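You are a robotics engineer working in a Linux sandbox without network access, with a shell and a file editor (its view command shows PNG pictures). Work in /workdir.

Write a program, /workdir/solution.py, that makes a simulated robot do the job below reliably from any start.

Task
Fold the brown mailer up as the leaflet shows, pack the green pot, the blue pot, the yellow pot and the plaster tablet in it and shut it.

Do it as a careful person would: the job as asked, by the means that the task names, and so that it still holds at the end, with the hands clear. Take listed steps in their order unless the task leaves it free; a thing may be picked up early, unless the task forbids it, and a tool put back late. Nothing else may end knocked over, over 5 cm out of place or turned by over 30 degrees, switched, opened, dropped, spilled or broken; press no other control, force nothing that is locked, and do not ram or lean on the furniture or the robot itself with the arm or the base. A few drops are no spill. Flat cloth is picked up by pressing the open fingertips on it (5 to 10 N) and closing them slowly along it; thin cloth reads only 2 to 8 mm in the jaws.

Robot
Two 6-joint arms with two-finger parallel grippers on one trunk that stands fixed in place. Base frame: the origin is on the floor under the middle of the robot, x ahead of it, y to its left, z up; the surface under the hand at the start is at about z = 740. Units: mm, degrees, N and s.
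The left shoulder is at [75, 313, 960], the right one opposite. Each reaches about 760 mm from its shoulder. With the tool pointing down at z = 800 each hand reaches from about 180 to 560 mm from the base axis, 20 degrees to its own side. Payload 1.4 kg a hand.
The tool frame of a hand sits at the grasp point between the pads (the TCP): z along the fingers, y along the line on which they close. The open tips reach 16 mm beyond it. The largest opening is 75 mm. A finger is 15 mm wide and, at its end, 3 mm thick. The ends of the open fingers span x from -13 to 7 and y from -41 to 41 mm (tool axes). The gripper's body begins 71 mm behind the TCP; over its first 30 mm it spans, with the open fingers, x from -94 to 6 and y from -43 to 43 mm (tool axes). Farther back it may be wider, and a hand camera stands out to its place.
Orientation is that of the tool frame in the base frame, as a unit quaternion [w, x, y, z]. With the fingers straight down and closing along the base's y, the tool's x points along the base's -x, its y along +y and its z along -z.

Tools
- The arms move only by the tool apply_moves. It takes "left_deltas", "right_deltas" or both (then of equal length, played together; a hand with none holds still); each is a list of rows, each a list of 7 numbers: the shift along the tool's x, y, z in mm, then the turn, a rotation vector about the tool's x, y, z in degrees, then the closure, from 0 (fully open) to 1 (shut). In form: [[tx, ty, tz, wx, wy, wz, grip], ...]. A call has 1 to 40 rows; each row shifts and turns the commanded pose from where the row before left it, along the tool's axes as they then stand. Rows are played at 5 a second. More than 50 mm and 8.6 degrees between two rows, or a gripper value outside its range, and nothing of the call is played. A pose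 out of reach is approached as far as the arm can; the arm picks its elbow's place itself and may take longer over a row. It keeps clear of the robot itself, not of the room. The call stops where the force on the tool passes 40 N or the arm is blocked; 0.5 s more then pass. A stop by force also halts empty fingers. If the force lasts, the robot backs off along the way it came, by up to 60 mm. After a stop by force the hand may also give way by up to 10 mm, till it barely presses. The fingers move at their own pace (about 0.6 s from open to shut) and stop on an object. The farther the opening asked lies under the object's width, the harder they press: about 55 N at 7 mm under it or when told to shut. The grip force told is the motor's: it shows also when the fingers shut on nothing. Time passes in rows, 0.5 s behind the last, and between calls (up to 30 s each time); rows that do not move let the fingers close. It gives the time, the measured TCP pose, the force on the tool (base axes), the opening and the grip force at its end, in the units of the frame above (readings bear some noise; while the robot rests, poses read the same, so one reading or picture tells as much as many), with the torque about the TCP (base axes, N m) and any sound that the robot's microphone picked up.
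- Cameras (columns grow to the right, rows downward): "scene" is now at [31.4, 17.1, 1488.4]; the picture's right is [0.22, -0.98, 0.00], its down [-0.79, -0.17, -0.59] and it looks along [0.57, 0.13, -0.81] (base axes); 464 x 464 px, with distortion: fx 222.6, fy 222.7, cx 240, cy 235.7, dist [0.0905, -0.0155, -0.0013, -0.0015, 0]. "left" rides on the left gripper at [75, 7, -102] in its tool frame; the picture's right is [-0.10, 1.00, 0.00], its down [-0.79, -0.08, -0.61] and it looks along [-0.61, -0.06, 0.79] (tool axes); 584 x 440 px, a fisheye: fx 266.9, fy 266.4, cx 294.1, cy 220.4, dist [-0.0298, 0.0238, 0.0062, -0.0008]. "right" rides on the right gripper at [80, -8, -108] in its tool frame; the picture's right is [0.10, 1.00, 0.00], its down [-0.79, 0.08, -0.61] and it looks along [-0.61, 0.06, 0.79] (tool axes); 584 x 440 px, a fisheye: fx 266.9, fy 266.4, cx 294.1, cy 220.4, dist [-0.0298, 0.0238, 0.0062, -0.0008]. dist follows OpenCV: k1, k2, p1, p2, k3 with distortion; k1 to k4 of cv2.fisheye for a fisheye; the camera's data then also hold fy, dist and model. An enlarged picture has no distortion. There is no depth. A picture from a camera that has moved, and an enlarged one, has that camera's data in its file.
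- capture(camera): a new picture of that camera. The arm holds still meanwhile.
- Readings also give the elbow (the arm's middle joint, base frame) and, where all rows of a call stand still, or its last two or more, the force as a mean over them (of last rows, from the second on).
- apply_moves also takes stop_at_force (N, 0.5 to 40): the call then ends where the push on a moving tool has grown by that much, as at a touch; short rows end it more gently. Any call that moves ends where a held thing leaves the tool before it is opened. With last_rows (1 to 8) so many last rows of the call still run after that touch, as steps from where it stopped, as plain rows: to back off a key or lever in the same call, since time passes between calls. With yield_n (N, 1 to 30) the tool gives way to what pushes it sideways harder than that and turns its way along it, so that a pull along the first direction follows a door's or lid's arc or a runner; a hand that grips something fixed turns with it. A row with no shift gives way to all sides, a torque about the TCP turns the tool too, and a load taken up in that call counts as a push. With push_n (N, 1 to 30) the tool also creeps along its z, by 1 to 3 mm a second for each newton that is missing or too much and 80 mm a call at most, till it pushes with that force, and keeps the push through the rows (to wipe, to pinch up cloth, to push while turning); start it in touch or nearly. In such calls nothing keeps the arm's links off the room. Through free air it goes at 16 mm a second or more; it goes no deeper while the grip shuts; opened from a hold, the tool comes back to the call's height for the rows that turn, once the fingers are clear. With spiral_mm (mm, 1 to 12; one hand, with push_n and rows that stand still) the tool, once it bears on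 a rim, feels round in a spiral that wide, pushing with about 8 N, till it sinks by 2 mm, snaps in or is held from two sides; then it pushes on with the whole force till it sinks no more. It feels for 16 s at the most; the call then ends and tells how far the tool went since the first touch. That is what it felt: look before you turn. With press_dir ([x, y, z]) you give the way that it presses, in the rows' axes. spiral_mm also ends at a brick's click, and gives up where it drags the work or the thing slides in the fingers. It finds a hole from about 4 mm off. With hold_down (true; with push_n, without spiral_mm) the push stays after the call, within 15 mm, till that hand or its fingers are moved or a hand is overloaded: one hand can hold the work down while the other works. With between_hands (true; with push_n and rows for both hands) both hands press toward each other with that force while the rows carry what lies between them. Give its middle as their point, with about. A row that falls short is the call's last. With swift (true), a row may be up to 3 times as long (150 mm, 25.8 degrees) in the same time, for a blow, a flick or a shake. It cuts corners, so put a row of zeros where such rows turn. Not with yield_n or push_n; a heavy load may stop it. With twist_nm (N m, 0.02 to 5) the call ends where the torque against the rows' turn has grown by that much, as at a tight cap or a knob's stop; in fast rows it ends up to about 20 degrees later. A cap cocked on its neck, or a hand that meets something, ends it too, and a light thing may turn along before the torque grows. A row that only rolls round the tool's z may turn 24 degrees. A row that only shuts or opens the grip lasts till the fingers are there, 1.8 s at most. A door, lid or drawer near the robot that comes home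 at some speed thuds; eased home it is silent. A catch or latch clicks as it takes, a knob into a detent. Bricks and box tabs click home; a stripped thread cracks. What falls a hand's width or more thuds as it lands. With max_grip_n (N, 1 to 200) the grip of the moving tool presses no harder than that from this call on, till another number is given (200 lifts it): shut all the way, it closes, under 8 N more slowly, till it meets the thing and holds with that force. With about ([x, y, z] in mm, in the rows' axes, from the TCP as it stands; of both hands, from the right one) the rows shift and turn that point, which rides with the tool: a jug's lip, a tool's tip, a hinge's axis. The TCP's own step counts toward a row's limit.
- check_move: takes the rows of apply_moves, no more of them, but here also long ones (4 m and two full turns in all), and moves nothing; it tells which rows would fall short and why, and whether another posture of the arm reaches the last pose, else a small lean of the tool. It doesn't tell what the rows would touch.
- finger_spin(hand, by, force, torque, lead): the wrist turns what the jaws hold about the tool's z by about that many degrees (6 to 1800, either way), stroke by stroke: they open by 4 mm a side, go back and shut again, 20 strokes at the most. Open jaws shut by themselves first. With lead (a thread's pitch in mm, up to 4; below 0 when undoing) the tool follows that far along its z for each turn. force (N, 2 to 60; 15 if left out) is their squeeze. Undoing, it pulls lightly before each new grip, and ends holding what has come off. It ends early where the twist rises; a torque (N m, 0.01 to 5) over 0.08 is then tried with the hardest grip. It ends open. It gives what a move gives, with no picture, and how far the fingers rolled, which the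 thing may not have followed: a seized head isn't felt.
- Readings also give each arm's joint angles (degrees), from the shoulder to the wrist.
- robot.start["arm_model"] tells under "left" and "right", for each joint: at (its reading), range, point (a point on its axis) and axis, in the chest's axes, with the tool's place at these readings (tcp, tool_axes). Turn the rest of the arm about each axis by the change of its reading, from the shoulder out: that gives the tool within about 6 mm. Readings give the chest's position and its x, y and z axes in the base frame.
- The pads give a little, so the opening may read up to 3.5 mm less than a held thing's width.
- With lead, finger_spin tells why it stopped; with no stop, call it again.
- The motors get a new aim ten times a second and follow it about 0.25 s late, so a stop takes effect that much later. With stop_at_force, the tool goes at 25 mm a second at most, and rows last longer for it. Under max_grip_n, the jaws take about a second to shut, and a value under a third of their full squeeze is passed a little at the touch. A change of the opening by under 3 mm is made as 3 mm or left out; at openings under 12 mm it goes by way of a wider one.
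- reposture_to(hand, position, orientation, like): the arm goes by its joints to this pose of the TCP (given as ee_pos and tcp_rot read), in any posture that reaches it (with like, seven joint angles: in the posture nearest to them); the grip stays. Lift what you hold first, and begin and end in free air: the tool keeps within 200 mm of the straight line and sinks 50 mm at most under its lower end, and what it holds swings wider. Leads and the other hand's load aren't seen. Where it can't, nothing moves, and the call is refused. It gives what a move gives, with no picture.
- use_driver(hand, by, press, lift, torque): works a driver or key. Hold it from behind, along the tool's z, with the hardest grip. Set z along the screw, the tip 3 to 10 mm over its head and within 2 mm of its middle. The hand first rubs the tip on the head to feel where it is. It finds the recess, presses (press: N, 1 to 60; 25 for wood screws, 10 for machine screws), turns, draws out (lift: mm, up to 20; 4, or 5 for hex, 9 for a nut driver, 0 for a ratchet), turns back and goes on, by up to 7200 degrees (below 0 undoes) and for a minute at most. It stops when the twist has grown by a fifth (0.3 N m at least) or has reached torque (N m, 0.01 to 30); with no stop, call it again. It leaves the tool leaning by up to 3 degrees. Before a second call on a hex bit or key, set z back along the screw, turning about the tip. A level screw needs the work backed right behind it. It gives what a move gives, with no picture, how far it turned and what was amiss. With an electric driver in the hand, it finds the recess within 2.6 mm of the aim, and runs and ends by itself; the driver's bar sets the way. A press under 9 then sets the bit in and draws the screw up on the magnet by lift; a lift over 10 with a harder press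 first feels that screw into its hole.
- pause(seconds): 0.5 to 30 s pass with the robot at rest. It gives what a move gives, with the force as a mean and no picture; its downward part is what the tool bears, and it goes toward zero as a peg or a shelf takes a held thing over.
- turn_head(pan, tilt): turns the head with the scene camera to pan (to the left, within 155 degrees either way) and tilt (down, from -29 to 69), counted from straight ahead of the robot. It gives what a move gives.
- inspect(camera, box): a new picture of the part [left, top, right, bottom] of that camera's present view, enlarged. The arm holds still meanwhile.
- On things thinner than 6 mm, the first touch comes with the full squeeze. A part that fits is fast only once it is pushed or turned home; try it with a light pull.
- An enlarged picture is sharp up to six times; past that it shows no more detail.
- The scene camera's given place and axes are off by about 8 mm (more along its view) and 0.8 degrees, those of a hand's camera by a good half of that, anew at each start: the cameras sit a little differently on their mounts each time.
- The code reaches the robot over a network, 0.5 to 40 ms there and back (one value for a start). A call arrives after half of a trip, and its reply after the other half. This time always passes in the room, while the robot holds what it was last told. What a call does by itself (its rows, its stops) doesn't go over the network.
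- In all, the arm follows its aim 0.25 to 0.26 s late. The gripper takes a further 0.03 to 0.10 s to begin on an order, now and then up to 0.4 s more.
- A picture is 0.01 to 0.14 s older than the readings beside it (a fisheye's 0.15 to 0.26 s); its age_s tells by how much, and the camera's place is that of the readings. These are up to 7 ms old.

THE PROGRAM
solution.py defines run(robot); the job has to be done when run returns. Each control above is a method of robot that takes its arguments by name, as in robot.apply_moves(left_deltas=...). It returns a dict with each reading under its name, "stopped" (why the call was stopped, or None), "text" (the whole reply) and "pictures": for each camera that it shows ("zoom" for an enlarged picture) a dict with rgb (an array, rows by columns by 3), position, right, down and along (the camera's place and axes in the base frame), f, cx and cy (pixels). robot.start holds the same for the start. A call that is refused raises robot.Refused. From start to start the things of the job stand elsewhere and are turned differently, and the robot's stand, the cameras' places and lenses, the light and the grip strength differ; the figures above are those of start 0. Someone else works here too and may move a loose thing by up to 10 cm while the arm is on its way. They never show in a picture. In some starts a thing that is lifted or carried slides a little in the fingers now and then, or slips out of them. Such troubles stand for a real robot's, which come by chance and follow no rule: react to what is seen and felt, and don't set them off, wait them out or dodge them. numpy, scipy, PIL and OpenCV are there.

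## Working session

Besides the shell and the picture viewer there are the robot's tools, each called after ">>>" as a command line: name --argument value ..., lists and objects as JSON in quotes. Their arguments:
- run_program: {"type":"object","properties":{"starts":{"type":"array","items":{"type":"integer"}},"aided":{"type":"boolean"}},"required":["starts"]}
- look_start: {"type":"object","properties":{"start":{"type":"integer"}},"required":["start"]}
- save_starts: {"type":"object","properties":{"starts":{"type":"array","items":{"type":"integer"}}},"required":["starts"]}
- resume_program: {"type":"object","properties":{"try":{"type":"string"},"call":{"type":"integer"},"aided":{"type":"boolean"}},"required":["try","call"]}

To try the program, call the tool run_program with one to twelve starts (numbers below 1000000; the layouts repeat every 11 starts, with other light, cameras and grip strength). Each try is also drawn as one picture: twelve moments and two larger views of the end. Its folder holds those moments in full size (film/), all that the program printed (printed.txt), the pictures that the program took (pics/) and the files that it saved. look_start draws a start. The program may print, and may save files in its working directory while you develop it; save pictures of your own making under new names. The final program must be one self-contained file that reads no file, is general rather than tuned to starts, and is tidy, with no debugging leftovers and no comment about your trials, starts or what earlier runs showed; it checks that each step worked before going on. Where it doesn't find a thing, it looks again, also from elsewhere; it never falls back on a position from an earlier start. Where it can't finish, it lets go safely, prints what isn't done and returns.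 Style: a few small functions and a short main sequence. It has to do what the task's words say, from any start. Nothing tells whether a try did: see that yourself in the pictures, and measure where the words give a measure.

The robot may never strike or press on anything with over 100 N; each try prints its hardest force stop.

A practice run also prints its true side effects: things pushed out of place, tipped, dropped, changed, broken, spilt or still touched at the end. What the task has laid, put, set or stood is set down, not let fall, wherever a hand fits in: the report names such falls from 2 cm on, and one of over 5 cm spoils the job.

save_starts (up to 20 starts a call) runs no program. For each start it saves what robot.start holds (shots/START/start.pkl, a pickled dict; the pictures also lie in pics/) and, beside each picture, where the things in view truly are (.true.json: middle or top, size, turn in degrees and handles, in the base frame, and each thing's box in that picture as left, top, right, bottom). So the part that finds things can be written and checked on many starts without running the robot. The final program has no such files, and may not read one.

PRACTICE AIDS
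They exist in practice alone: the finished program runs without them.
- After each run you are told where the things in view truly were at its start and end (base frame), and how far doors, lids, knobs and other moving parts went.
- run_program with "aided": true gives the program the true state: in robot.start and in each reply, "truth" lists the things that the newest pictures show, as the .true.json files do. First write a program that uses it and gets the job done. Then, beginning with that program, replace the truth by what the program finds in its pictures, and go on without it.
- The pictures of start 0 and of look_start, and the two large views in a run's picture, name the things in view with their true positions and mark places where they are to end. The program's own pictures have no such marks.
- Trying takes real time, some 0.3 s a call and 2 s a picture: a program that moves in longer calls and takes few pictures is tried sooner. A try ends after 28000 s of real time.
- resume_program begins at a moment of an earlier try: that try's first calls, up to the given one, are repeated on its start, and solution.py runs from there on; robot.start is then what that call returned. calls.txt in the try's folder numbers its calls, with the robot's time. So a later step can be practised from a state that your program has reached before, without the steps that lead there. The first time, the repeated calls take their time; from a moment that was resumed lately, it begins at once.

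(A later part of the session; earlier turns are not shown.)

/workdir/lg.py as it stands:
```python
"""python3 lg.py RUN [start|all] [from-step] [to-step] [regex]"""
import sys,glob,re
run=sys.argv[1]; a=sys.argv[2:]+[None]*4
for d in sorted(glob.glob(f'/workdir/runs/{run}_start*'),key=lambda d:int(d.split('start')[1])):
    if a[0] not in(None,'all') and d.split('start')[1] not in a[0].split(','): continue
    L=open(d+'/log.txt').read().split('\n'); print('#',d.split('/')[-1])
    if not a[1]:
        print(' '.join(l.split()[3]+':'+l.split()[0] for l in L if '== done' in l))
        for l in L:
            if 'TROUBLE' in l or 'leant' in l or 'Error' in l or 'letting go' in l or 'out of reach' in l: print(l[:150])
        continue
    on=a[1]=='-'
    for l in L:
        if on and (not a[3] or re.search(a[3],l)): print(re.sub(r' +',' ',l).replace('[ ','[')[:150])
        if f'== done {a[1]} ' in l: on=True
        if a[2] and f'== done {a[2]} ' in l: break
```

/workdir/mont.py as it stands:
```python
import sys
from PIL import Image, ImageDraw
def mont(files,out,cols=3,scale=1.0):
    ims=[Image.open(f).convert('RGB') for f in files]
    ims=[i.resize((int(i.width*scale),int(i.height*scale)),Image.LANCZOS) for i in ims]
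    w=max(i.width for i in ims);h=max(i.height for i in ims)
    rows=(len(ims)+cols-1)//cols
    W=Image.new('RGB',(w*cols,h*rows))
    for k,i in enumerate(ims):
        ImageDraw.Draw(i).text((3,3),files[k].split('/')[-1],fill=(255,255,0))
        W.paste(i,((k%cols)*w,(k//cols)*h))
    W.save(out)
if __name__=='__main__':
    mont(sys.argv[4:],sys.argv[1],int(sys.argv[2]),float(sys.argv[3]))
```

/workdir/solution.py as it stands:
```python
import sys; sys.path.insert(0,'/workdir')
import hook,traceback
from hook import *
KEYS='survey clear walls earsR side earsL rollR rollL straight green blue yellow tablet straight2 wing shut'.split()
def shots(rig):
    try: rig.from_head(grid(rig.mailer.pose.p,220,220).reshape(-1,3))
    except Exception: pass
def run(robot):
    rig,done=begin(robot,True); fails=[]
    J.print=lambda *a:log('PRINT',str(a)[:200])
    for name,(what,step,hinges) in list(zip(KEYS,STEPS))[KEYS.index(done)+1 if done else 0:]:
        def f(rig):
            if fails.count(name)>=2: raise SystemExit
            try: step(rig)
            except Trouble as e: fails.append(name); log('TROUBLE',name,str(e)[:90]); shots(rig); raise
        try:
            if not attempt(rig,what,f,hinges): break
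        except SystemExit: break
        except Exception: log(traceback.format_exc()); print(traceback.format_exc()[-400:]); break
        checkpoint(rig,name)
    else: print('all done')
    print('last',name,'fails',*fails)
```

```bash
cd /workdir; ls runs/075_start0 runs/075_start0/pics | head -120
```

```text
runs/075_start0:
calls.txt
film
film.png
log.txt
look0062.pkl
look0063.pkl
look0072.pkl
look0077.pkl
look0085.pkl
look0101.pkl
look0105.pkl
look0111.pkl
look0114.pkl
look0120.pkl
look0124.pkl
look0132.pkl
look0137.pkl
look0140.pkl
look0143.pkl
look0146.pkl
look0152.pkl
look0155.pkl
look0161.pkl
look0166.pkl
look0176.pkl
look0186.pkl
look0199.pkl
look0200.pkl
look0203.pkl
look0206.pkl
look0211.pkl
look0226.pkl
look0243.pkl
look0275.pkl
look0292.pkl
look0297.pkl
look0299.pkl
look0302.pkl
look0305.pkl
look0308.pkl
look0315.pkl
look0317.pkl
look0320.pkl
look0323.pkl
look0326.pkl
look0335.pkl
look0338.pkl
look0346.pkl
look0350.pkl
look0351.pkl
look0355.pkl
pics
printed.txt
solution.py
state_blue.pkl
state_clear.pkl
state_earsL.pkl
state_earsR.pkl
state_green.pkl
state_rollL.pkl
state_rollR.pkl
state_side.pkl
state_straight.pkl
state_straight2.pkl
state_survey.pkl
state_tablet.pkl
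state_walls.pkl
state_wing.pkl
state_yellow.pkl

runs/075_start0/pics:
000_left.json
000_left.png
000_right.json
000_right.png
000_scene.json
000_scene.png
005_scene.json
005_scene.png
006_zoom.json
006_zoom.png
009_left.json
009_left.png
011_left.json
011_left.png
014_left.json
014_left.png
016_left.json
016_left.png
019_left.json
019_left.png
024_right.json
024_right.png
026_right.json
026_right.png
029_right.json
029_right.png
031_right.json
031_right.png
034_right.json
034_right.png
037_scene.json
037_scene.png
038_zoom.json
038_zoom.png
039_scene.json
039_scene.png
041_zoom.json
041_zoom.png
042_zoom.json
042_zoom.png
043_scene.json
043_scene.png
045_right.json
045_right.png
048_right.json
048_right.png
050_right.json
050_right.png
```

```bash
cd /workdir && ls runs/075_start0/pics | grep png | tail -12; ls runs/075_start5/pics | grep png | tail -16;  ls runs/075_start9/pics | grep png | tail -6; python3 mont.py m.png 3 1 runs/075_start0/pics/338_zoom.png runs/075_start5/pics/349_zoom.png runs/075_start9/pics/345_zoom.png runs/075_start0/pics/346_zoom.png runs/075_start5/pics/357_zoom.png runs/075_start9/pics/353_zoom.png; sed -n 1,200p s2.py | grep -n "def " 
```

```text
368_zoom.png
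371_left.png
372_zoom.png
380_right.png
381_zoom.png
384_zoom.png
393_zoom.png
394_zoom.png
397_zoom.png
398_zoom.png
399_zoom.png
402_zoom.png
371_zoom.png
373_zoom.png
375_right.png
376_zoom.png
379_zoom.png
381_left.png
382_zoom.png
391_right.png
392_zoom.png
395_zoom.png
404_zoom.png
405_zoom.png
409_zoom.png
410_zoom.png
411_zoom.png
415_zoom.png
377_left.png
378_zoom.png
387_right.png
388_zoom.png
391_zoom.png
400_zoom.png
5:def need(c):
7:def other(h): return L if h==R else R
8:def say(b,h,m=''): print(m,b.sb(h,*names(h)).replace('-99','.'),b.last[h+'_grip_width'])
10:def note(b,h):
13:def hold(b,beta,theta,N=10):
16:def ears(b,h):
20:        def tip(a,r=32,off=3,F=0,z=20):
29:def letgo(b,h,theta=65):
33:def pinch(b,h,U=55,t=55,lean=15):
37:def under(b,h):
45:def rails(b,h,N=12,lam=40,u=76):
52:def relax(b,h):
54:def roll(b,h,V=-12,vl=25,grip=25):
64:def rise(b,h):
68:def under2(b,h,V=-12,vl=25):
73:def seat(b,h,V=-5,vl=25):
78:def peek(b,*P):
82:def pack(b,h,name,P,u,yaw=None,lean=15):
94:def home(b,h):
96:def lidsay(b,m=''):
99:def grab(b,h,U=55,lean=25):
103:def wing(b,h,top=155,z=96,dwell=3):
105:    def tip(a,r=30,off=3,F=0):
116:def carry(b,x,y,yaw,theta=86):
122:def wing2(b,h,top=158,lean=25,dwell=3):
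129:def flap(b,h,top=90,lean=35,U=45,dwell=3,back=12):
131:    def pt(a,up=0,g=1,N=0):
136:def toptool(h,t,lean): return walltool(h,t,lean)
137:def top(b,h,U=35,lean=30,z=164):
141:def untop(b,h):
143:def wing3(b,h,z=100,w=45,dwell=3,spinz=8):
151:def flap2(b,h,top=74,lean=30,U=35,r=16,dwell=3,back=14):
153:    def pt(a,up=0,g=1,N=0):
157:def shut(b,h,lean=28,U=0):
160:    def pt(al,th,f,r=28,up=0,extra=2,N=0):
170:def wing3(b,h,z=100,w=45,dwell=3,spinz=8):
178:def wing4(b,h,lean=48,z=100,r=20,dwell=3):
189:def shut(b,h,lean=28,U=0,r=28):
192:    def pt(al,th,f,up=0,extra=2,Ml=100,mix=0):Traceback (most recent call last):
  File "/workdir/mont.py", line 14, in <module>
    mont(sys.argv[4:],sys.argv[1],int(sys.argv[2]),float(sys.argv[3]))
    ~~~~^^^^^^^^^^^^^^^^^^^^^^^^^^^^^^^^^^^^^^^^^^^^^^^^^^^^^^^^^^^^^^
  File "/workdir/mont.py", line 4, in mont
    ims=[Image.open(f).convert('RGB') for f in files]
         ~~~~~~~~~~^^^
    fp = builtins.open(filename, "rb")
FileNotFoundError: [Errno 2] No such file or directory: 'runs/075_start0/pics/338_zoom.png'
```

View /workdir/m.png

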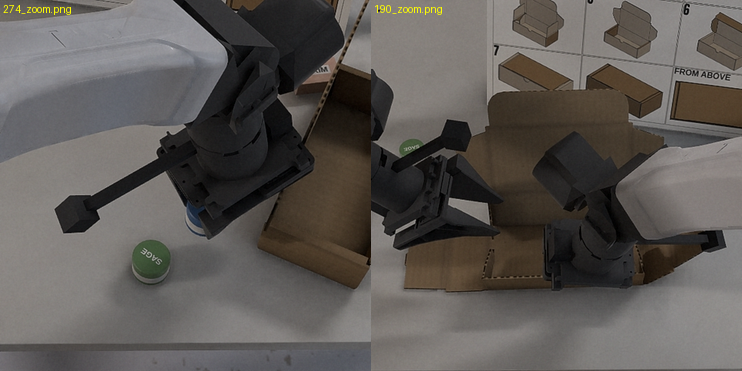

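```bash
cd /workdir && python3 mont.py m.png 3 1 runs/075_start0/pics/384_zoom.png runs/075_start5/pics/395_zoom.png runs/075_start9/pics/391_zoom.png runs/075_start0/pics/393_zoom.png runs/075_start5/pics/404_zoom.png runs/075_start9/pics/400_zoom.png; sed -n 151,215p s2.py; ls runs | tail -30; cat runs/067_start0/printed.txt | head -60; cat runs/067_start0/solution.py
```

```text
def flap2(b,h,top=74,lean=30,U=35,r=16,dwell=3,back=14):
    s=SG[h]
    def pt(a,up=0,g=1,N=0):
        Q=walltool(h,90-a,lean); return np.array([s*U,50+back*a/top,147])+r*e(90-a)-up*Q[:,2],Q,g,(0,0,-N)
    b.W(h,[pt(a,N=5) for a in np.linspace(0,top,8)],astep=8); b.last=b.r.pause(seconds=dwell); b.show(h); lidsay(b,b.tip(h))
    b.W(h,[pt(a) for a in np.linspace(top,42,4)]+[pt(42,0,.7),pt(42,0,.7),pt(42,50,.7),pt(42,80,.7)],step=25,astep=8); lidsay(b,'rest')
def shut(b,h,lean=28,U=0):
    s=SG[h]; QQ=lambda f:walltool(h,90-f,lean); front=-np.sign(QQ(0)[1,1]); b.side[h]=front
    d=lambda a:e(90-a)
    def pt(al,th,f,r=28,up=0,extra=2,N=0):
        C=np.array([U,50,52.7])+94*d(al); p=C+r*d(al+th)-2.5*d(al+th+90); j=e(180-f)*0+np.array([0,np.cos(np.radians(f)),np.sin(np.radians(f))]); n=-d(al+90)
        w=((C+1.5*n-p)@n)/(j@n)+extra; return p+[0,0,up],QQ(f),1-w/75,(0,0,-N)
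    p,Q,g,_=pt(0,42,0,extra=14); b.G(h,p+[s*25,0,50],Q,g); look(b,"scene"); b.W(h,[pt(0,42,0,up=25,extra=14),pt(0,42,0,extra=14)],step=15)
    for seg in([(0,58,0),(0,75,0)],[(3,95,0),(10,112,0)],[(20,120,0),(35,120,5)],[(50,120,12),(60,120,18)],[(70,120,22)]):
        b.W(h,[pt(*x,N=2) for x in seg],step=10); b.see(h); lidsay(b,(b.tip(h),b.last[h+'_grip_width']))
    b.side[h]=-front; bk=lambda al,f,w,N=0,up=0:(np.array([U,50,52.7+up])+60*d(al)-2*d(al+90),QQ(f),1-w/75,(0,0,-N))
    b.W(h,[bk(71,12,40,2),bk(73,0,55,2),bk(78,0,70,2)],step=10); lidsay(b,b.tip(h))
    b.W(h,[bk(85,0,70,3),bk(92,0,70,5),bk(93,0,70,8)],step=6); b.last=b.r.pause(seconds=5); b.show(h); lidsay(b,b.tip(h))
    b.W(h,[bk(90,0,70),bk(90,0,70,up=30),bk(90,0,70,up=100)],step=15); lidsay(b,'end')
def wing3(b,h,z=100,w=45,dwell=3,spinz=8):
    s=SG[h]; Q=mir(h,rv([0,0,spinz])@tool(sph(33,180),spin(180))); b.side[h]=-np.sign(Q[1,1])
    pt=lambda u,v,w=w,F=(0,0,0),dz=0:((s*u,v,z+dz),Q,1-w/75,np.array(F)*[s,1,1])
    b.G(h,*pt(190,75,dz=70)[:3]); look(b,'scene'); b.W(h,[pt(150,72,dz=20),pt(118,70)],step=20)
    b.W(h,[pt(118,42,F=(0,-2.5,0)),pt(116,29,F=(-1,-2.5,0)),pt(108,21,F=(-2.5,-1.5,0))],step=10); lidsay(b,b.tip(h))
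    b.W(h,[pt(96,19,F=(-3,0,0)),pt(82,22,F=(-3,1,0)),pt(73,28,F=(-2,2,0))],step=10); lidsay(b,b.tip(h))
    b.W(h,[pt(72,30,26),pt(71,35,17),pt(71,40,10),pt(71,40,10)],step=10); b.last=b.r.pause(seconds=dwell); b.show(h); b.see(h); lidsay(b,(b.tip(h),b.last[h+'_grip_width'],b.last[h+'_finger_force']))
    b.W(h,[pt(72,32,24),pt(76,22,40),pt(100,16,45),pt(140,16,dz=20),pt(190,10,dz=60)],step=20); lidsay(b,'rest')
def wing4(b,h,lean=48,z=100,r=20,dwell=3):
    s=SG[h]; b.side[h]=0; m=np.array([s,1,1]); c=np.array([91.7,47,z])
    Q=lambda a:mir(h,rv([0,0,-a])@tool(sph(lean,180),spin(0)))
    pt=lambda a,up=0,g=1:(m*(c+r*np.array(spin(-a)))-up*Q(a)[:,2],Q(a),g)
    b.G(h,*pt(0,90,.5)); look(b,'scene'); b.W(h,[pt(0,45,.5),pt(0,0,.5)],step=20); b.W(h,[pt(0,0,g) for g in(.7,.85,1,1)]); print('wing',b.last[h+'_grip_width'])
    b.W(h,[pt(a) for a in np.linspace(0,100,8)],astep=8); lidsay(b,b.tip(h))
    b.side[h]=np.sign(s*Q(100)[0,1])
    push=lambda a,A,w,F=3,r=24:(m*(c+r*np.array(spin(-a))-4*np.array(spin(-a-90))),Q(A),1-w/75,m*F*np.array(spin(-a-90)))
    b.W(h,[push(105,100,12,1),push(110,98,26,2),push(120,95,40),push(140,90,40),push(160,88,40),push(180,88,40,4)],step=10); b.last=b.r.pause(seconds=dwell); b.show(h); b.see(h); lidsay(b,b.tip(h))
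    b.W(h,[push(150,88,40,0),push(120,88,50,0,30),push(100,88,60,0,60),(push(100,88,60,0,90)[0]+[s*40,0,60],)],step=20); lidsay(b,'rest')

def shut(b,h,lean=28,U=0,r=28):
    s=SG[h]; QQ=lambda f:walltool(h,90-f,lean); front=-np.sign(QQ(0)[1,1]); b.side[h]=front
    d=lambda a:e(90-a); H=np.array([U,48.5,52.7])
    def pt(al,th,f,up=0,extra=2,Ml=100,mix=0):
        C=H+94*d(al); p=C+r*d(al+th)-2.5*d(al+th+90); j=np.array([0,np.cos(np.radians(f)),np.sin(np.radians(f))]); n=-d(al+90)
        w=((C+1.5*n-p)@n)/(j@n)+extra; Fn=160*np.clip((th-42)/43,0,1)/r; t=np.radians(th)
        F=Fn*d(al+th+90)+(Ml-Fn*(r+94*np.cos(t)))/(94*np.sin(t))*d(al+th)
        return p+[0,0,up],QQ(f),1-w/75,(1-mix)*F+mix*np.array([0,0,-3])
    p,Q,g,_=pt(0,42,0,extra=14); b.G(h,p+[s*25,0,50],Q,g); look(b,"scene"); b.W(h,[pt(0,42,0,up=25,extra=14,Ml=0),pt(0,42,0,extra=14,Ml=0)],step=15)
    for seg in([pt(0,58,0,extra=10),pt(0,75,0,extra=6)],[pt(2,92,0),pt(5,108,0),pt(10,120,0)],[pt(22,120,0,Ml=165),pt(35,120,5,Ml=165,mix=.5)],[pt(50,120,12,mix=1),pt(60,120,18,mix=1)],[pt(70,120,22,mix=1)]):
        b.W(h,seg,step=10); b.see(h); lidsay(b,(b.tip(h),seg[-1][0],b.last[h+'_grip_width']))
    b.side[h]=-front; bk=lambda al,f,w,N=0,up=0:(H+[0,0,up]+60*d(al)-2*d(al+90),QQ(f),1-w/75,(0,0,-N))
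    b.W(h,[bk(71,12,40,2),bk(73,0,55,2),bk(78,0,70,3)],step=10); lidsay(b,b.tip(h))
    b.W(h,[bk(85,0,70,4),bk(92,0,70,6),bk(93,0,70,9)],step=6); b.last=b.r.pause(seconds=5); b.show(h); lidsay(b,b.tip(h))
    b.W(h,[bk(90,0,70),bk(90,0,70,up=30),bk(90,0,70,up=100)],step=15); lidsay(b,'end')
def wing3(b,h,z=100,w=45,dwell=3,spinz=8):
    s=SG[h]; Q=mir(h,rv([0,0,spinz])@tool(sph(33,180),spin(180))); b.side[h]=-np.sign(Q[1,1])
    pt=lambda u,v,w=w,F=(0,0,0),dz=0:((s*u,v,z+dz),Q,1-w/75,np.array(F)*[s,1,1])
    b.G(h,*pt(190,75,dz=70)[:3]); look(b,'scene'); b.W(h,[pt(150,72,dz=20),pt(118,70)],step=20)
    b.W(h,[pt(118,42,F=(0,-2.5,0)),pt(116,29,F=(-1,-2.5,0)),pt(108,21,F=(-2.5,-1.5,0)),pt(96,19,F=(-3,0,0)),pt(82,22,F=(-3,1,0)),pt(73,28,F=(-2,2,0))],step=10)
    b.W(h,[pt(72,30,26),pt(71,35,17),pt(71,40,10),pt(71,41,7),pt(71,41,7,(0,0,-4))],step=10); b.last=b.r.pause(seconds=dwell); b.show(h); lidsay(b,(b.tip(h),b.last[h+'_grip_width'],b.last[h+'_finger_force']))
def unwing(b,h,z=100):
    s=SG[h]; Q=b.want[h][1]; pt=lambda u,v,w=45,dz=0:((s*u,v,z+dz),Q,1-w/75)
    b.W(h,[pt(72,36,18),pt(74,30,30),pt(80,22,40),pt(105,18),pt(140,18,dz=20),pt(210,10,dz=50)],step=20); lidsay(b,'rest')
def vtool(b,h,U=35,lean=28):
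    QQ=lambda f:walltool(h,90-f,lean); d=lambda a:e(90-a); H=np.array([SG[h]*U,48.5,52.7])
    def pt(al,th,f,r=30,extra=2,Fn=0,Fz=0):
068_start8
069_start0
069_start1
069_start8
070_start0
070_start1
070_start3
070_start8
071_start0
072_start0
072_start1
072_start3
072_start4
072_start8
073_start0
074_start0
074_start10
074_start3
074_start4
074_start7
074_start8
074_start9
075_start0
075_start10
075_start3
075_start4
075_start5
075_start7
075_start8
075_start9
(array([ 33.7, -24.1, 107.7]), array([ 35. , -20.4, 103.6]), 32.8) {'Rlid wing': 97, 'Llid wing': 124, 'lid': 31, 'tuck flap': 119, 'back': 92, 'front': 90}  box[-1  0  1] yaw-84.0 tilt0
(array([ 35.2, -44.7,  65.6]), array([ 35. , -34.8,  72.6]), 31.7) {'Rlid wing': 97, 'Llid wing': 102, 'lid': 67, 'tuck flap': 108, 'back': 92, 'front': 90}  box[-1  3  1] yaw-83.0 tilt0
(array([ 34.8, -41. ,  57.7]), array([ 35. , -37. ,  57.9]), 31.2) {'Rlid wing': 97, 'Llid wing': 102, 'lid': 72, 'tuck flap': 108, 'back': 91, 'front': 89}  box[-1  7  1] yaw-82.0 tilt0
[ 35.4 -13.3  70.9] {'Rlid wing': 97, 'Llid wing': 102, 'lid': 77, 'tuck flap': 100, 'back': 92, 'front': 89}  box[-1  7  1] yaw-82.0 tilt0
[ 36.5 -18.   52.4] {'Rlid wing': 97, 'Llid wing': 102, 'lid': 91, 'tuck flap': 88, 'back': 92, 'front': 89}  box[-1  4  1] yaw-83.0 tilt0
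end {'Rlid wing': 97, 'Llid wing': 102, 'lid': 91, 'tuck flap': 88, 'back': 92, 'front': 89}  box[-1  4  1] yaw-83.0 tilt0
end {'Rlid wing': 97, 'Llid wing': 102, 'lid': 91, 'tuck flap': 88, 'back': 92, 'front': 89}  box[-1  4  1] yaw-83.0 tilt0
DUMP shut 549.0
import sys,os; sys.path.insert(0,'/workdir')
from s2 import *
import dev
def run(robot):
    b=Dev(robot); restore(b,'vgrip'); shut(b,R); dump(b,'shut')
```

View /workdir/m.png

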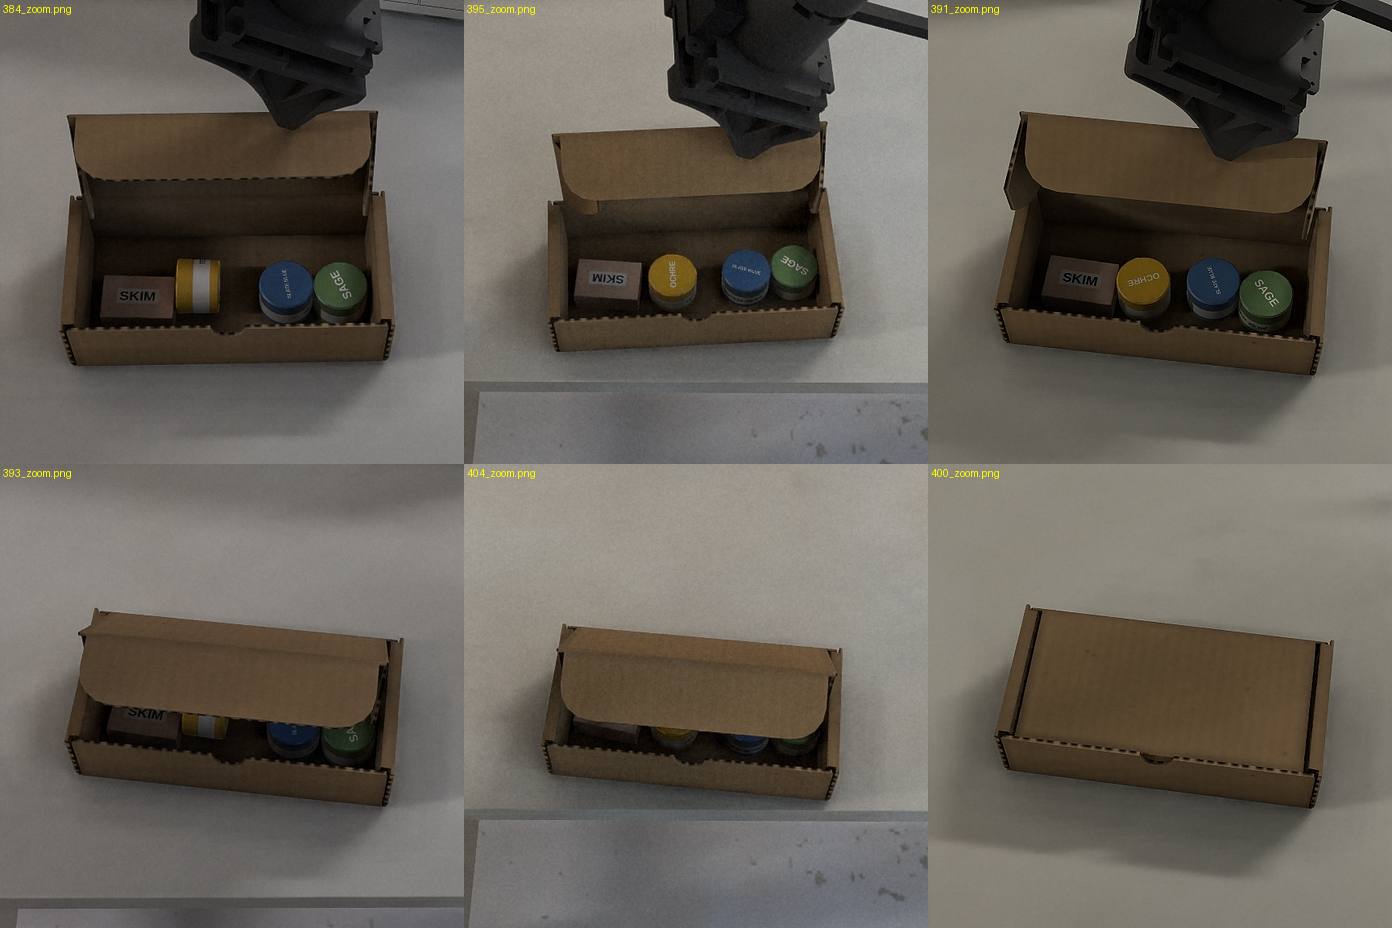

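```bash
cd /workdir && python3 lg.py 075 4,7 rollR straight | cut -c1-135 | head -70; python3 lg.py 075 0 blue tablet | cut -c1-120
```

```text
# 075_start4
185@366 . roll_left 268 l [260 -12 60] off [1 -1 -2] w0.0 F 6 
187@366 look roll_left l q0.84 [468 46 -90] err [1.3 1.3 0.7] F87 B90 Lfe99? Lbe99? Rfe90 Rbe90 Rout97/90 Rtop81 Rin97
188@367 . roll_left 275 r [114 -14 16] off [-5 5 4] w8.8 F 5 
189@370 . roll_left 276 l [190 -12 30] off [2 -1 -3] w0.0 F 7 
190@372 . roll_left 277 r [111 -14 18] off [0 0 -1] w8.8 F 13 Lout10 Ltop7 Lin6
191@376 . roll_side 240 l [96 -12 78] off [4 2 -1] w61.7 F 4 Lfe99 Lbe99 Lout86
192@379 . roll_side 241 l [86 -12 13] off [13 10 3] w24.0 F 6 Lfe107 Lbe107 Lout91 Ltop14 Lin8
193@381 . roll_side 242 l [98 -12 13] off [9 7 2] w0.0 F 4 Lbe105
194@383 . roll_side 245 l [99 -12 13] off [13 -9 -8] w0.0 F 10 Lfe105 Ltop33 Lin12
195@384 . roll_side 245 l [99 -12 13] off [21 -11 -6] w0.0 F 17 Ltop47
196@385 . roll_side 245 l [99 -12 13] off [25 -12 -3] w0.0 F 15 Ltop53
197@387 . roll_side 246 l [99 -12 13] off [7 -5 -5] w0.0 F 5 Lfe99 Lbe99 Ltop30 Lin3
197@387 TROUBLE rollL the left tab did not click
198@387 PRINT ('rolling the left wall over: the left tab did not click',)
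199@389 . withdraw 140 l [106 -50 120] off [4 2 -1] w24.0 F 4 Ltop24
200@392 . withdraw 141 l [358 -177 198] off [0 0 -3] w75.0 F 3 
202@396 . withdraw 140 r [117 -48 129] off [-1 -1 -2] w32.6 F 5 
203@400 . withdraw 141 r [442 -180 209] off [0 -3 -2] w75.0 F 4 Lout51 Lwing-0
205@400 look attempt - q0.98 [468 27 -91] err [2.9 0.9 0.6] F86? B89? Lfe99 Lbe100 Lout50 Ltop13/24 Lin16/1 Rfe90? Rbe90? Rout89? Rtop8
206@404 . roll_left 264 r [81 -12 100] off [0 -2 0] w36.0 F 3 
208@404 look roll_left r q0.75 [470 26 -91] err [4.5 -0.6 0.5] F86 B89 Lfe99? Lbe99? Lout50? Ltop14? Lin16? Rfe90 Rbe90 Rout88 Rtop85 R
209@409 . roll_left 266 r [99 -12 13] off [-1 -1 -1] w8.5 F 3 
210@412 . roll_left 268 l [260 -12 60] off [1 -2 -1] w0.0 F 4 
212@412 look roll_left l q0.63 [467 25 -91] err [1.7 -4.4 0.7] F87 B88 Lfe98? Lbe99? Lout50? Ltop12/24 Lin13/1 Rfe90 Rbe90 Rout97/90 Rt
213@414 . roll_left 275 r [100 -10 16] off [-1 0 0] w8.5 F 9 
214@416 . roll_left 276 l [190 -12 30] off [1 -3 -4] w0.0 F 7 
215@418 . roll_left 277 r [97 -10 15] off [4 -5 -3] w8.5 F 12 
216@422 . roll_side 240 l [96 -12 78] off [2 0 1] w62.1 F 5 Lout86 Ltop29
217@425 . roll_side 241 l [86 -12 13] off [-6 6 5] w24.5 F 4 Lfe94 Lbe94 Lout90 Ltop99 Lin58
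218@427 . roll_side 242 l [98 -12 13] off [-6 7 6] w21.4 F 6 Lfe89 Lbe89 Lin62
219@430 . roll_side 245 l [99 -12 13] off [0 2 -4] w11.9 F 13 Ltop77 Lin104
220@431 ! heard click
220@431 . roll_side 245 l [99 -12 13] off [1 2 -2] w16.3 F 13 Ltop83 Lin97
221@433 . roll_side 246 l [99 -12 13] off [0 5 -1] w9.2 F 6 
222@435 . roll_left 280 l [99 -7 97] off [3 1 -2] w25.8 F 6 
223@438 . roll_left 280 r [102 -13 98] off [0 -2 -4] w25.5 F 3 
224@439 == done rollL 13:24:22
225@439 look straighten - q1.03 [464 24 -89] err [-0.4 3.4 2.7] F87? B88? Lfe90? Lbe90? Lout90 Ltop82 Lin98 Rfe90 Rbe90 Rout95/90 Rtop8
226@439 look hold_front - q1.04 [464 24 -89] err [-0.3 3.6 2.7] F87? B88? Lfe90? Lbe90? Lout90 Ltop82 Lin98 Rfe90 Rbe90 Rout95/90 Rtop8
227@444 . hold_front 64 l [75 -53 126] off [-3 -1 2] w35.9 F 6 lid-1
229@444 look hold_front l q0.78 [467 22 -90] err [2.9 1.8 1.4] F88? B89? Lfe90 Lbe90? Lout85? Ltop83 Lin98? Rfe89 Rbe90 Rout84/90 Rtop8
230@449 . hold_front 67 l [55 -50 23] off [3 1 -1] w2.6 F 3 
231@451 . hold_front 69 l [55 -51 23] off [3 -1 -2] w2.4 F 8 
232@451 look hold_front - q1.03 [466 22 -89] err [-0.1 1.5 1.5] F84/89 B91? Lfe90 Lbe90? Lout85/90 Ltop83 Lin98 Rfe89 Rbe90? Rout85/90 
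233@452 . straighten 15 l [65 -76 18] off [-1 17 7] w2.4 F 6 
234@453 . release 49 l [60 -49 21] off [-1 17 7] w2.4 F 6 
235@456 . release 50 l [186 -37 133] off [0 0 -2] w30.4 F 5 
236@461 . release 52 l [375 -148 200] off [2 0 1] w75.0 F 2 
237@461 look straighten - q0.98 [451 29 -90] err [1.2 0.2 0.6] F86 B89 Lfe95? Lbe90? Lout90? Ltop82? Lin97? Rfe89 Rbe91 Rout89 Rtop82 R
238@462 == done straight 13:25:02
# 075_start7
230@436 . roll_left 268 l [260 -12 60] off [-1 2 -4] w0.0 F 4 
232@436 look roll_left l q0.90 [420 -41 -90] err [2.5 -1. 0.1] F87 B90 Lfe99? Lbe96? Rfe90 Rbe90 Rout91 Rtop83 Rin98
233@437 . roll_left 275 r [104 -14 13] off [-1 0 3] w9.0 F 5 
234@440 . roll_left 276 l [190 -12 30] off [1 -3 -3] w0.0 F 5 
235@441 . roll_left 277 r [102 -14 13] off [2 -4 0] w9.0 F 9 Lout13 Ltop8 Lin7
236@445 . roll_side 240 l [96 -12 78] off [5 2 -3] w62.5 F 8 Lbe99 Lout91 Lin5
237@450 . roll_side 241 l [86 -12 13] off [-7 6 4] w24.0 F 2 Lfe89 Lbe89 Lout88 Ltop83 Lin79
237@450 TROUBLE rollL stopped in row 15 (left hand): the held thing left the tool; the commanded pose is now the
238@450 PRINT ('rolling the left wall over: stopped in row 15 (left hand): the held thing left the tool; the commanded pose is now the 
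239@451 . withdraw 140 l [86 -40 129] off [-7 33 -112] w24.0 F 4 
239@451 PRINT ('while letting go:', Trouble('stopped in row 1 (left hand): the held thing left the tool; the commanded pose is now the 
240@453 . withdraw 140 l [86 -40 128] off [0 -2 0] w48.0 F 4 Ltop53 Lin43
241@457 . withdraw 141 l [444 -130 198] off [1 0 2] w75.0 F 4 
243@461 . withdraw 140 r [102 -50 127] off [-5 15 27] w32.5 F 5 
244@464 . withdraw 141 r [356 -131 205] off [-6 5 4] w75.0 F 2 
246@465 look attempt - q0.94 [441 -37 -92] err [1.2 -0.6 -0.3] F87? B89? Lfe98? Lbe96? Lout90? Ltop9/52 Rfe91 Rbe91 Rout90 Rtop81 Rin99
247@468 . roll_left 264 r [81 -12 100] off [-2 -4 -2] w36.0 F 3 
249@468 look roll_left r q0.77 [440 -38 -92] err [-0. -2. -0.4] F87 B89 Lfe95? Lbe96? Lout90? Ltop9? Rfe93/89 Rbe91 Rout89 Rtop84/80 Ri
# 075_start0
248@478 . search 75 l [381 -96 204] off [-3 -3 1] w74.5 F 3 
251@480 . search 81 l [305 11 263] off [-1 -3 0] w74.5 F 6 
253@482 . search 83 l [381 -96 204] off [-2 -3 0] w74.5 F 5 
254@485 . search 81 l [95 0 261] off [-2 -4 1] w74.5 F 8 
256@488 . search 83 l [381 -96 204] off [1 -3 -1] w74.5 F 4 
257@490 . search 81 r [354 -23 256] off [0 0 -2] w74.6 F 10 
259@492 . search 83 r [418 -136 195] off [1 1 -1] w74.6 F 6 
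260@496 . pick 116 r [309 76 127] off [0 0 -2] w74.6 F 5 
262@497 . pick 125 r [308 78 52] off [-1 2 -2] w74.6 F 2 
264@498 . pick 125 r [313 127 127] off [-1 -1 -1] w74.6 F 13 
266@500 . pick 125 r [320 163 127] off [-1 0 0] w74.6 F 14 
268@501 . pick 125 r [320 163 52] off [-1 2 0] w74.6 F 5 
270@503 . pick 126 r [319 163 7] off [0 2 0] w74.6 F 3 
271@506 . pick 127 r [319 163 7] off [0 1 -3] w34.8 F 3 
272@509 . carry 146 r [234 -35 47] off [1 -3 -2] w34.8 F 8 
273@512 . pack 33 r [-21 -16 75] off [1 1 -1] w34.8 F 12 
275@512 look pack r q0.81 [405 25 -87] err [1.8 -0.5 0.2] F88 B90 Lfe94/89 Lbe91 Lout88 Ltop82 Lin99/96 Rfe86? Rbe91? Ro
276@516 ! the right forearm leant on something, up to 5 N 
276@516 . pack 36 r [-6 -6 8] off [-12 9 7] w34.8 F 4 
277@518 . pack 38 r [-18 2 90] off [-1 -1 -3] w43.6 F 3 
278@521 . pack 39 r [187 -28 110] off [-1 4 -2] w43.6 F 6 
279@522 == done yellow 13:26:00
280@528 . search 75 r [420 -139 196] off [-1 1 0] w74.6 F 3 
283@532 . pick 116 r [248 136 125] off [1 0 1] w74.6 F 10 
285@534 . pick 125 r [247 135 50] off [0 3 2] w74.6 F 8 
287@536 . pick 126 r [247 135 5] off [0 1 0] w74.6 F 7 
288@538 . pick 127 r [247 135 5] off [-1 -2 -4] w31.3 F 6 
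289@541 . carry 146 r [235 -35 43] off [0 0 -2] w31.3 F 7 
290@544 . pack 33 r [-59 -16 71] off [2 0 -2] w31.3 F 11 
292@544 look pack r q0.71 [408 25 -88] err [1.5 1.4 0. ] F87 B89 Lfe94/89 Lbe91 Lout87 Ltop81 Lin99/96 Rfe85? Rbe91? Rou
293@548 . pack 36 r [-59 -6 4] off [-1 -3 4] w31.3 F 5 
294@550 . pack 38 r [-60 -9 83] off [0 -2 -5] w40.1 F 3 
295@552 . pack 39 r [198 -39 103] off [-1 3 -2] w40.1 F 8 
296@554 == done tablet 13:26:46
```

```bash
cd /workdir && python3 lg.py 075 0,5,8,9 rollR rollL 'roll_side|look|heard' | cut -c1-125
```

```text
# 075_start0
186@362 look roll_left l q0.91 [434 41 -89] err [3.7 0.5 0.5] F87 B89 Lfe99? Lbe100? Rfe90 Rbe90 Rout92 Rtop83 Rin98
190@371 . roll_side 240 l [96 -12 78] off [2 -2 -2] w61.6 F 5 Lfe99 Lbe99 Lout91 Ltop6 Lin4
191@375 . roll_side 241 l [86 -12 13] off [-11 7 9] w24.1 F 3 Lfe93 Lbe92 Ltop99 Lin58
192@377 . roll_side 242 l [98 -12 13] off [-10 7 8] w21.2 F 5 Lfe89 Lbe89 Lout89 Lin62
193@380 . roll_side 245 l [99 -12 13] off [-5 5 6] w10.2 F 13 Ltop69 Lin111
194@381 ! heard click
194@381 . roll_side 245 l [99 -12 13] off [-3 5 5] w15.4 F 14 Ltop84 Lin96
195@382 . roll_side 246 l [99 -12 13] off [-4 8 6] w9.1 F 4 
# 075_start5
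199@379 look roll_left l q0.90 [442 -15 -86] err [3.1 2.5 0.9] F87 B89 Lfe99? Lbe100? Rfe90 Rbe90 Rout94/90 Rtop84/80 Rin98
203@389 . roll_side 240 l [96 -12 78] off [3 1 -6] w61.6 F 7 Lfe99 Lbe99 Lout91 Lin4
204@392 . roll_side 241 l [86 -12 13] off [-14 10 8] w24.7 F 9 Lfe94 Lbe94 Ltop99 Lin58
205@394 . roll_side 242 l [98 -12 13] off [-14 10 7] w22.3 F 7 Lfe89 Lbe89 Lout89 Lin62
206@396 . roll_side 245 l [99 -12 13] off [-8 9 6] w12.6 F 19 Lfe91 Lbe92 Ltop68 Lin109
207@398 ! heard click
207@398 . roll_side 245 l [99 -12 13] off [-5 8 4] w16.6 F 17 Ltop93 Lin87
208@399 . roll_side 246 l [99 -12 13] off [-7 8 2] w9.1 F 7 Lfe89 Lbe89
# 075_start8
187@362 look roll_left l q0.78 [427 42 -89] err [1.5 0.2 -0.3] F87 B88 Lfe98? Lbe97? Rfe90 Rbe90 Rout100/90 Rtop81 Rin98
191@372 . roll_side 240 l [96 -12 78] off [4 3 -1] w62.4 F 4 Lbe99 Lout91 Lin5
192@375 . roll_side 241 l [86 -12 13] off [-8 8 9] w24.2 F 5 Lfe94 Lbe94 Ltop98 Lin59
193@377 . roll_side 242 l [98 -12 13] off [-8 9 9] w21.8 F 8 Lfe89 Lbe89 Lout89 Lin62
194@380 . roll_side 245 l [99 -12 13] off [-3 8 7] w10.8 F 12 Ltop70 Lin110
195@381 ! heard click
195@381 . roll_side 245 l [99 -12 13] off [-1 7 6] w15.6 F 16 Ltop86 Lin95
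196@383 . roll_side 246 l [99 -12 13] off [-1 10 7] w9.0 F 6 
# 075_start9
206@409 look roll_left l q0.90 [423 47 -89] err [3.1 1.6 0.8] F88 B89 Lfe98? Lbe97? Rfe90 Rbe90 Rout90 Rtop82 Rin98
210@418 . roll_side 240 l [96 -12 78] off [5 0 -1] w61.9 F 4 Lfe99 Lbe99 Lout86 Lin4
211@422 . roll_side 241 l [86 -12 13] off [-10 12 13] w25.0 F 8 Lfe89 Lbe89 Lout89 Ltop98 Lin62
212@424 . roll_side 242 l [98 -12 13] off [-13 17 15] w19.9 F 8 
213@426 . roll_side 245 l [99 -12 13] off [-16 16 10] w20.9 F 15 Lfe92 Lbe92 Ltop91 Lin68
214@427 . roll_side 245 l [99 -12 13] off [-9 16 7] w16.0 F 12 Ltop78 Lin102
215@429 ! heard click
215@429 . roll_side 245 l [99 -12 13] off [-9 16 7] w17.5 F 15 Ltop81 Lin100
216@430 . roll_side 246 l [99 -12 13] off [-6 10 7] w9.2 F 7 Lfe89 Lbe89
```

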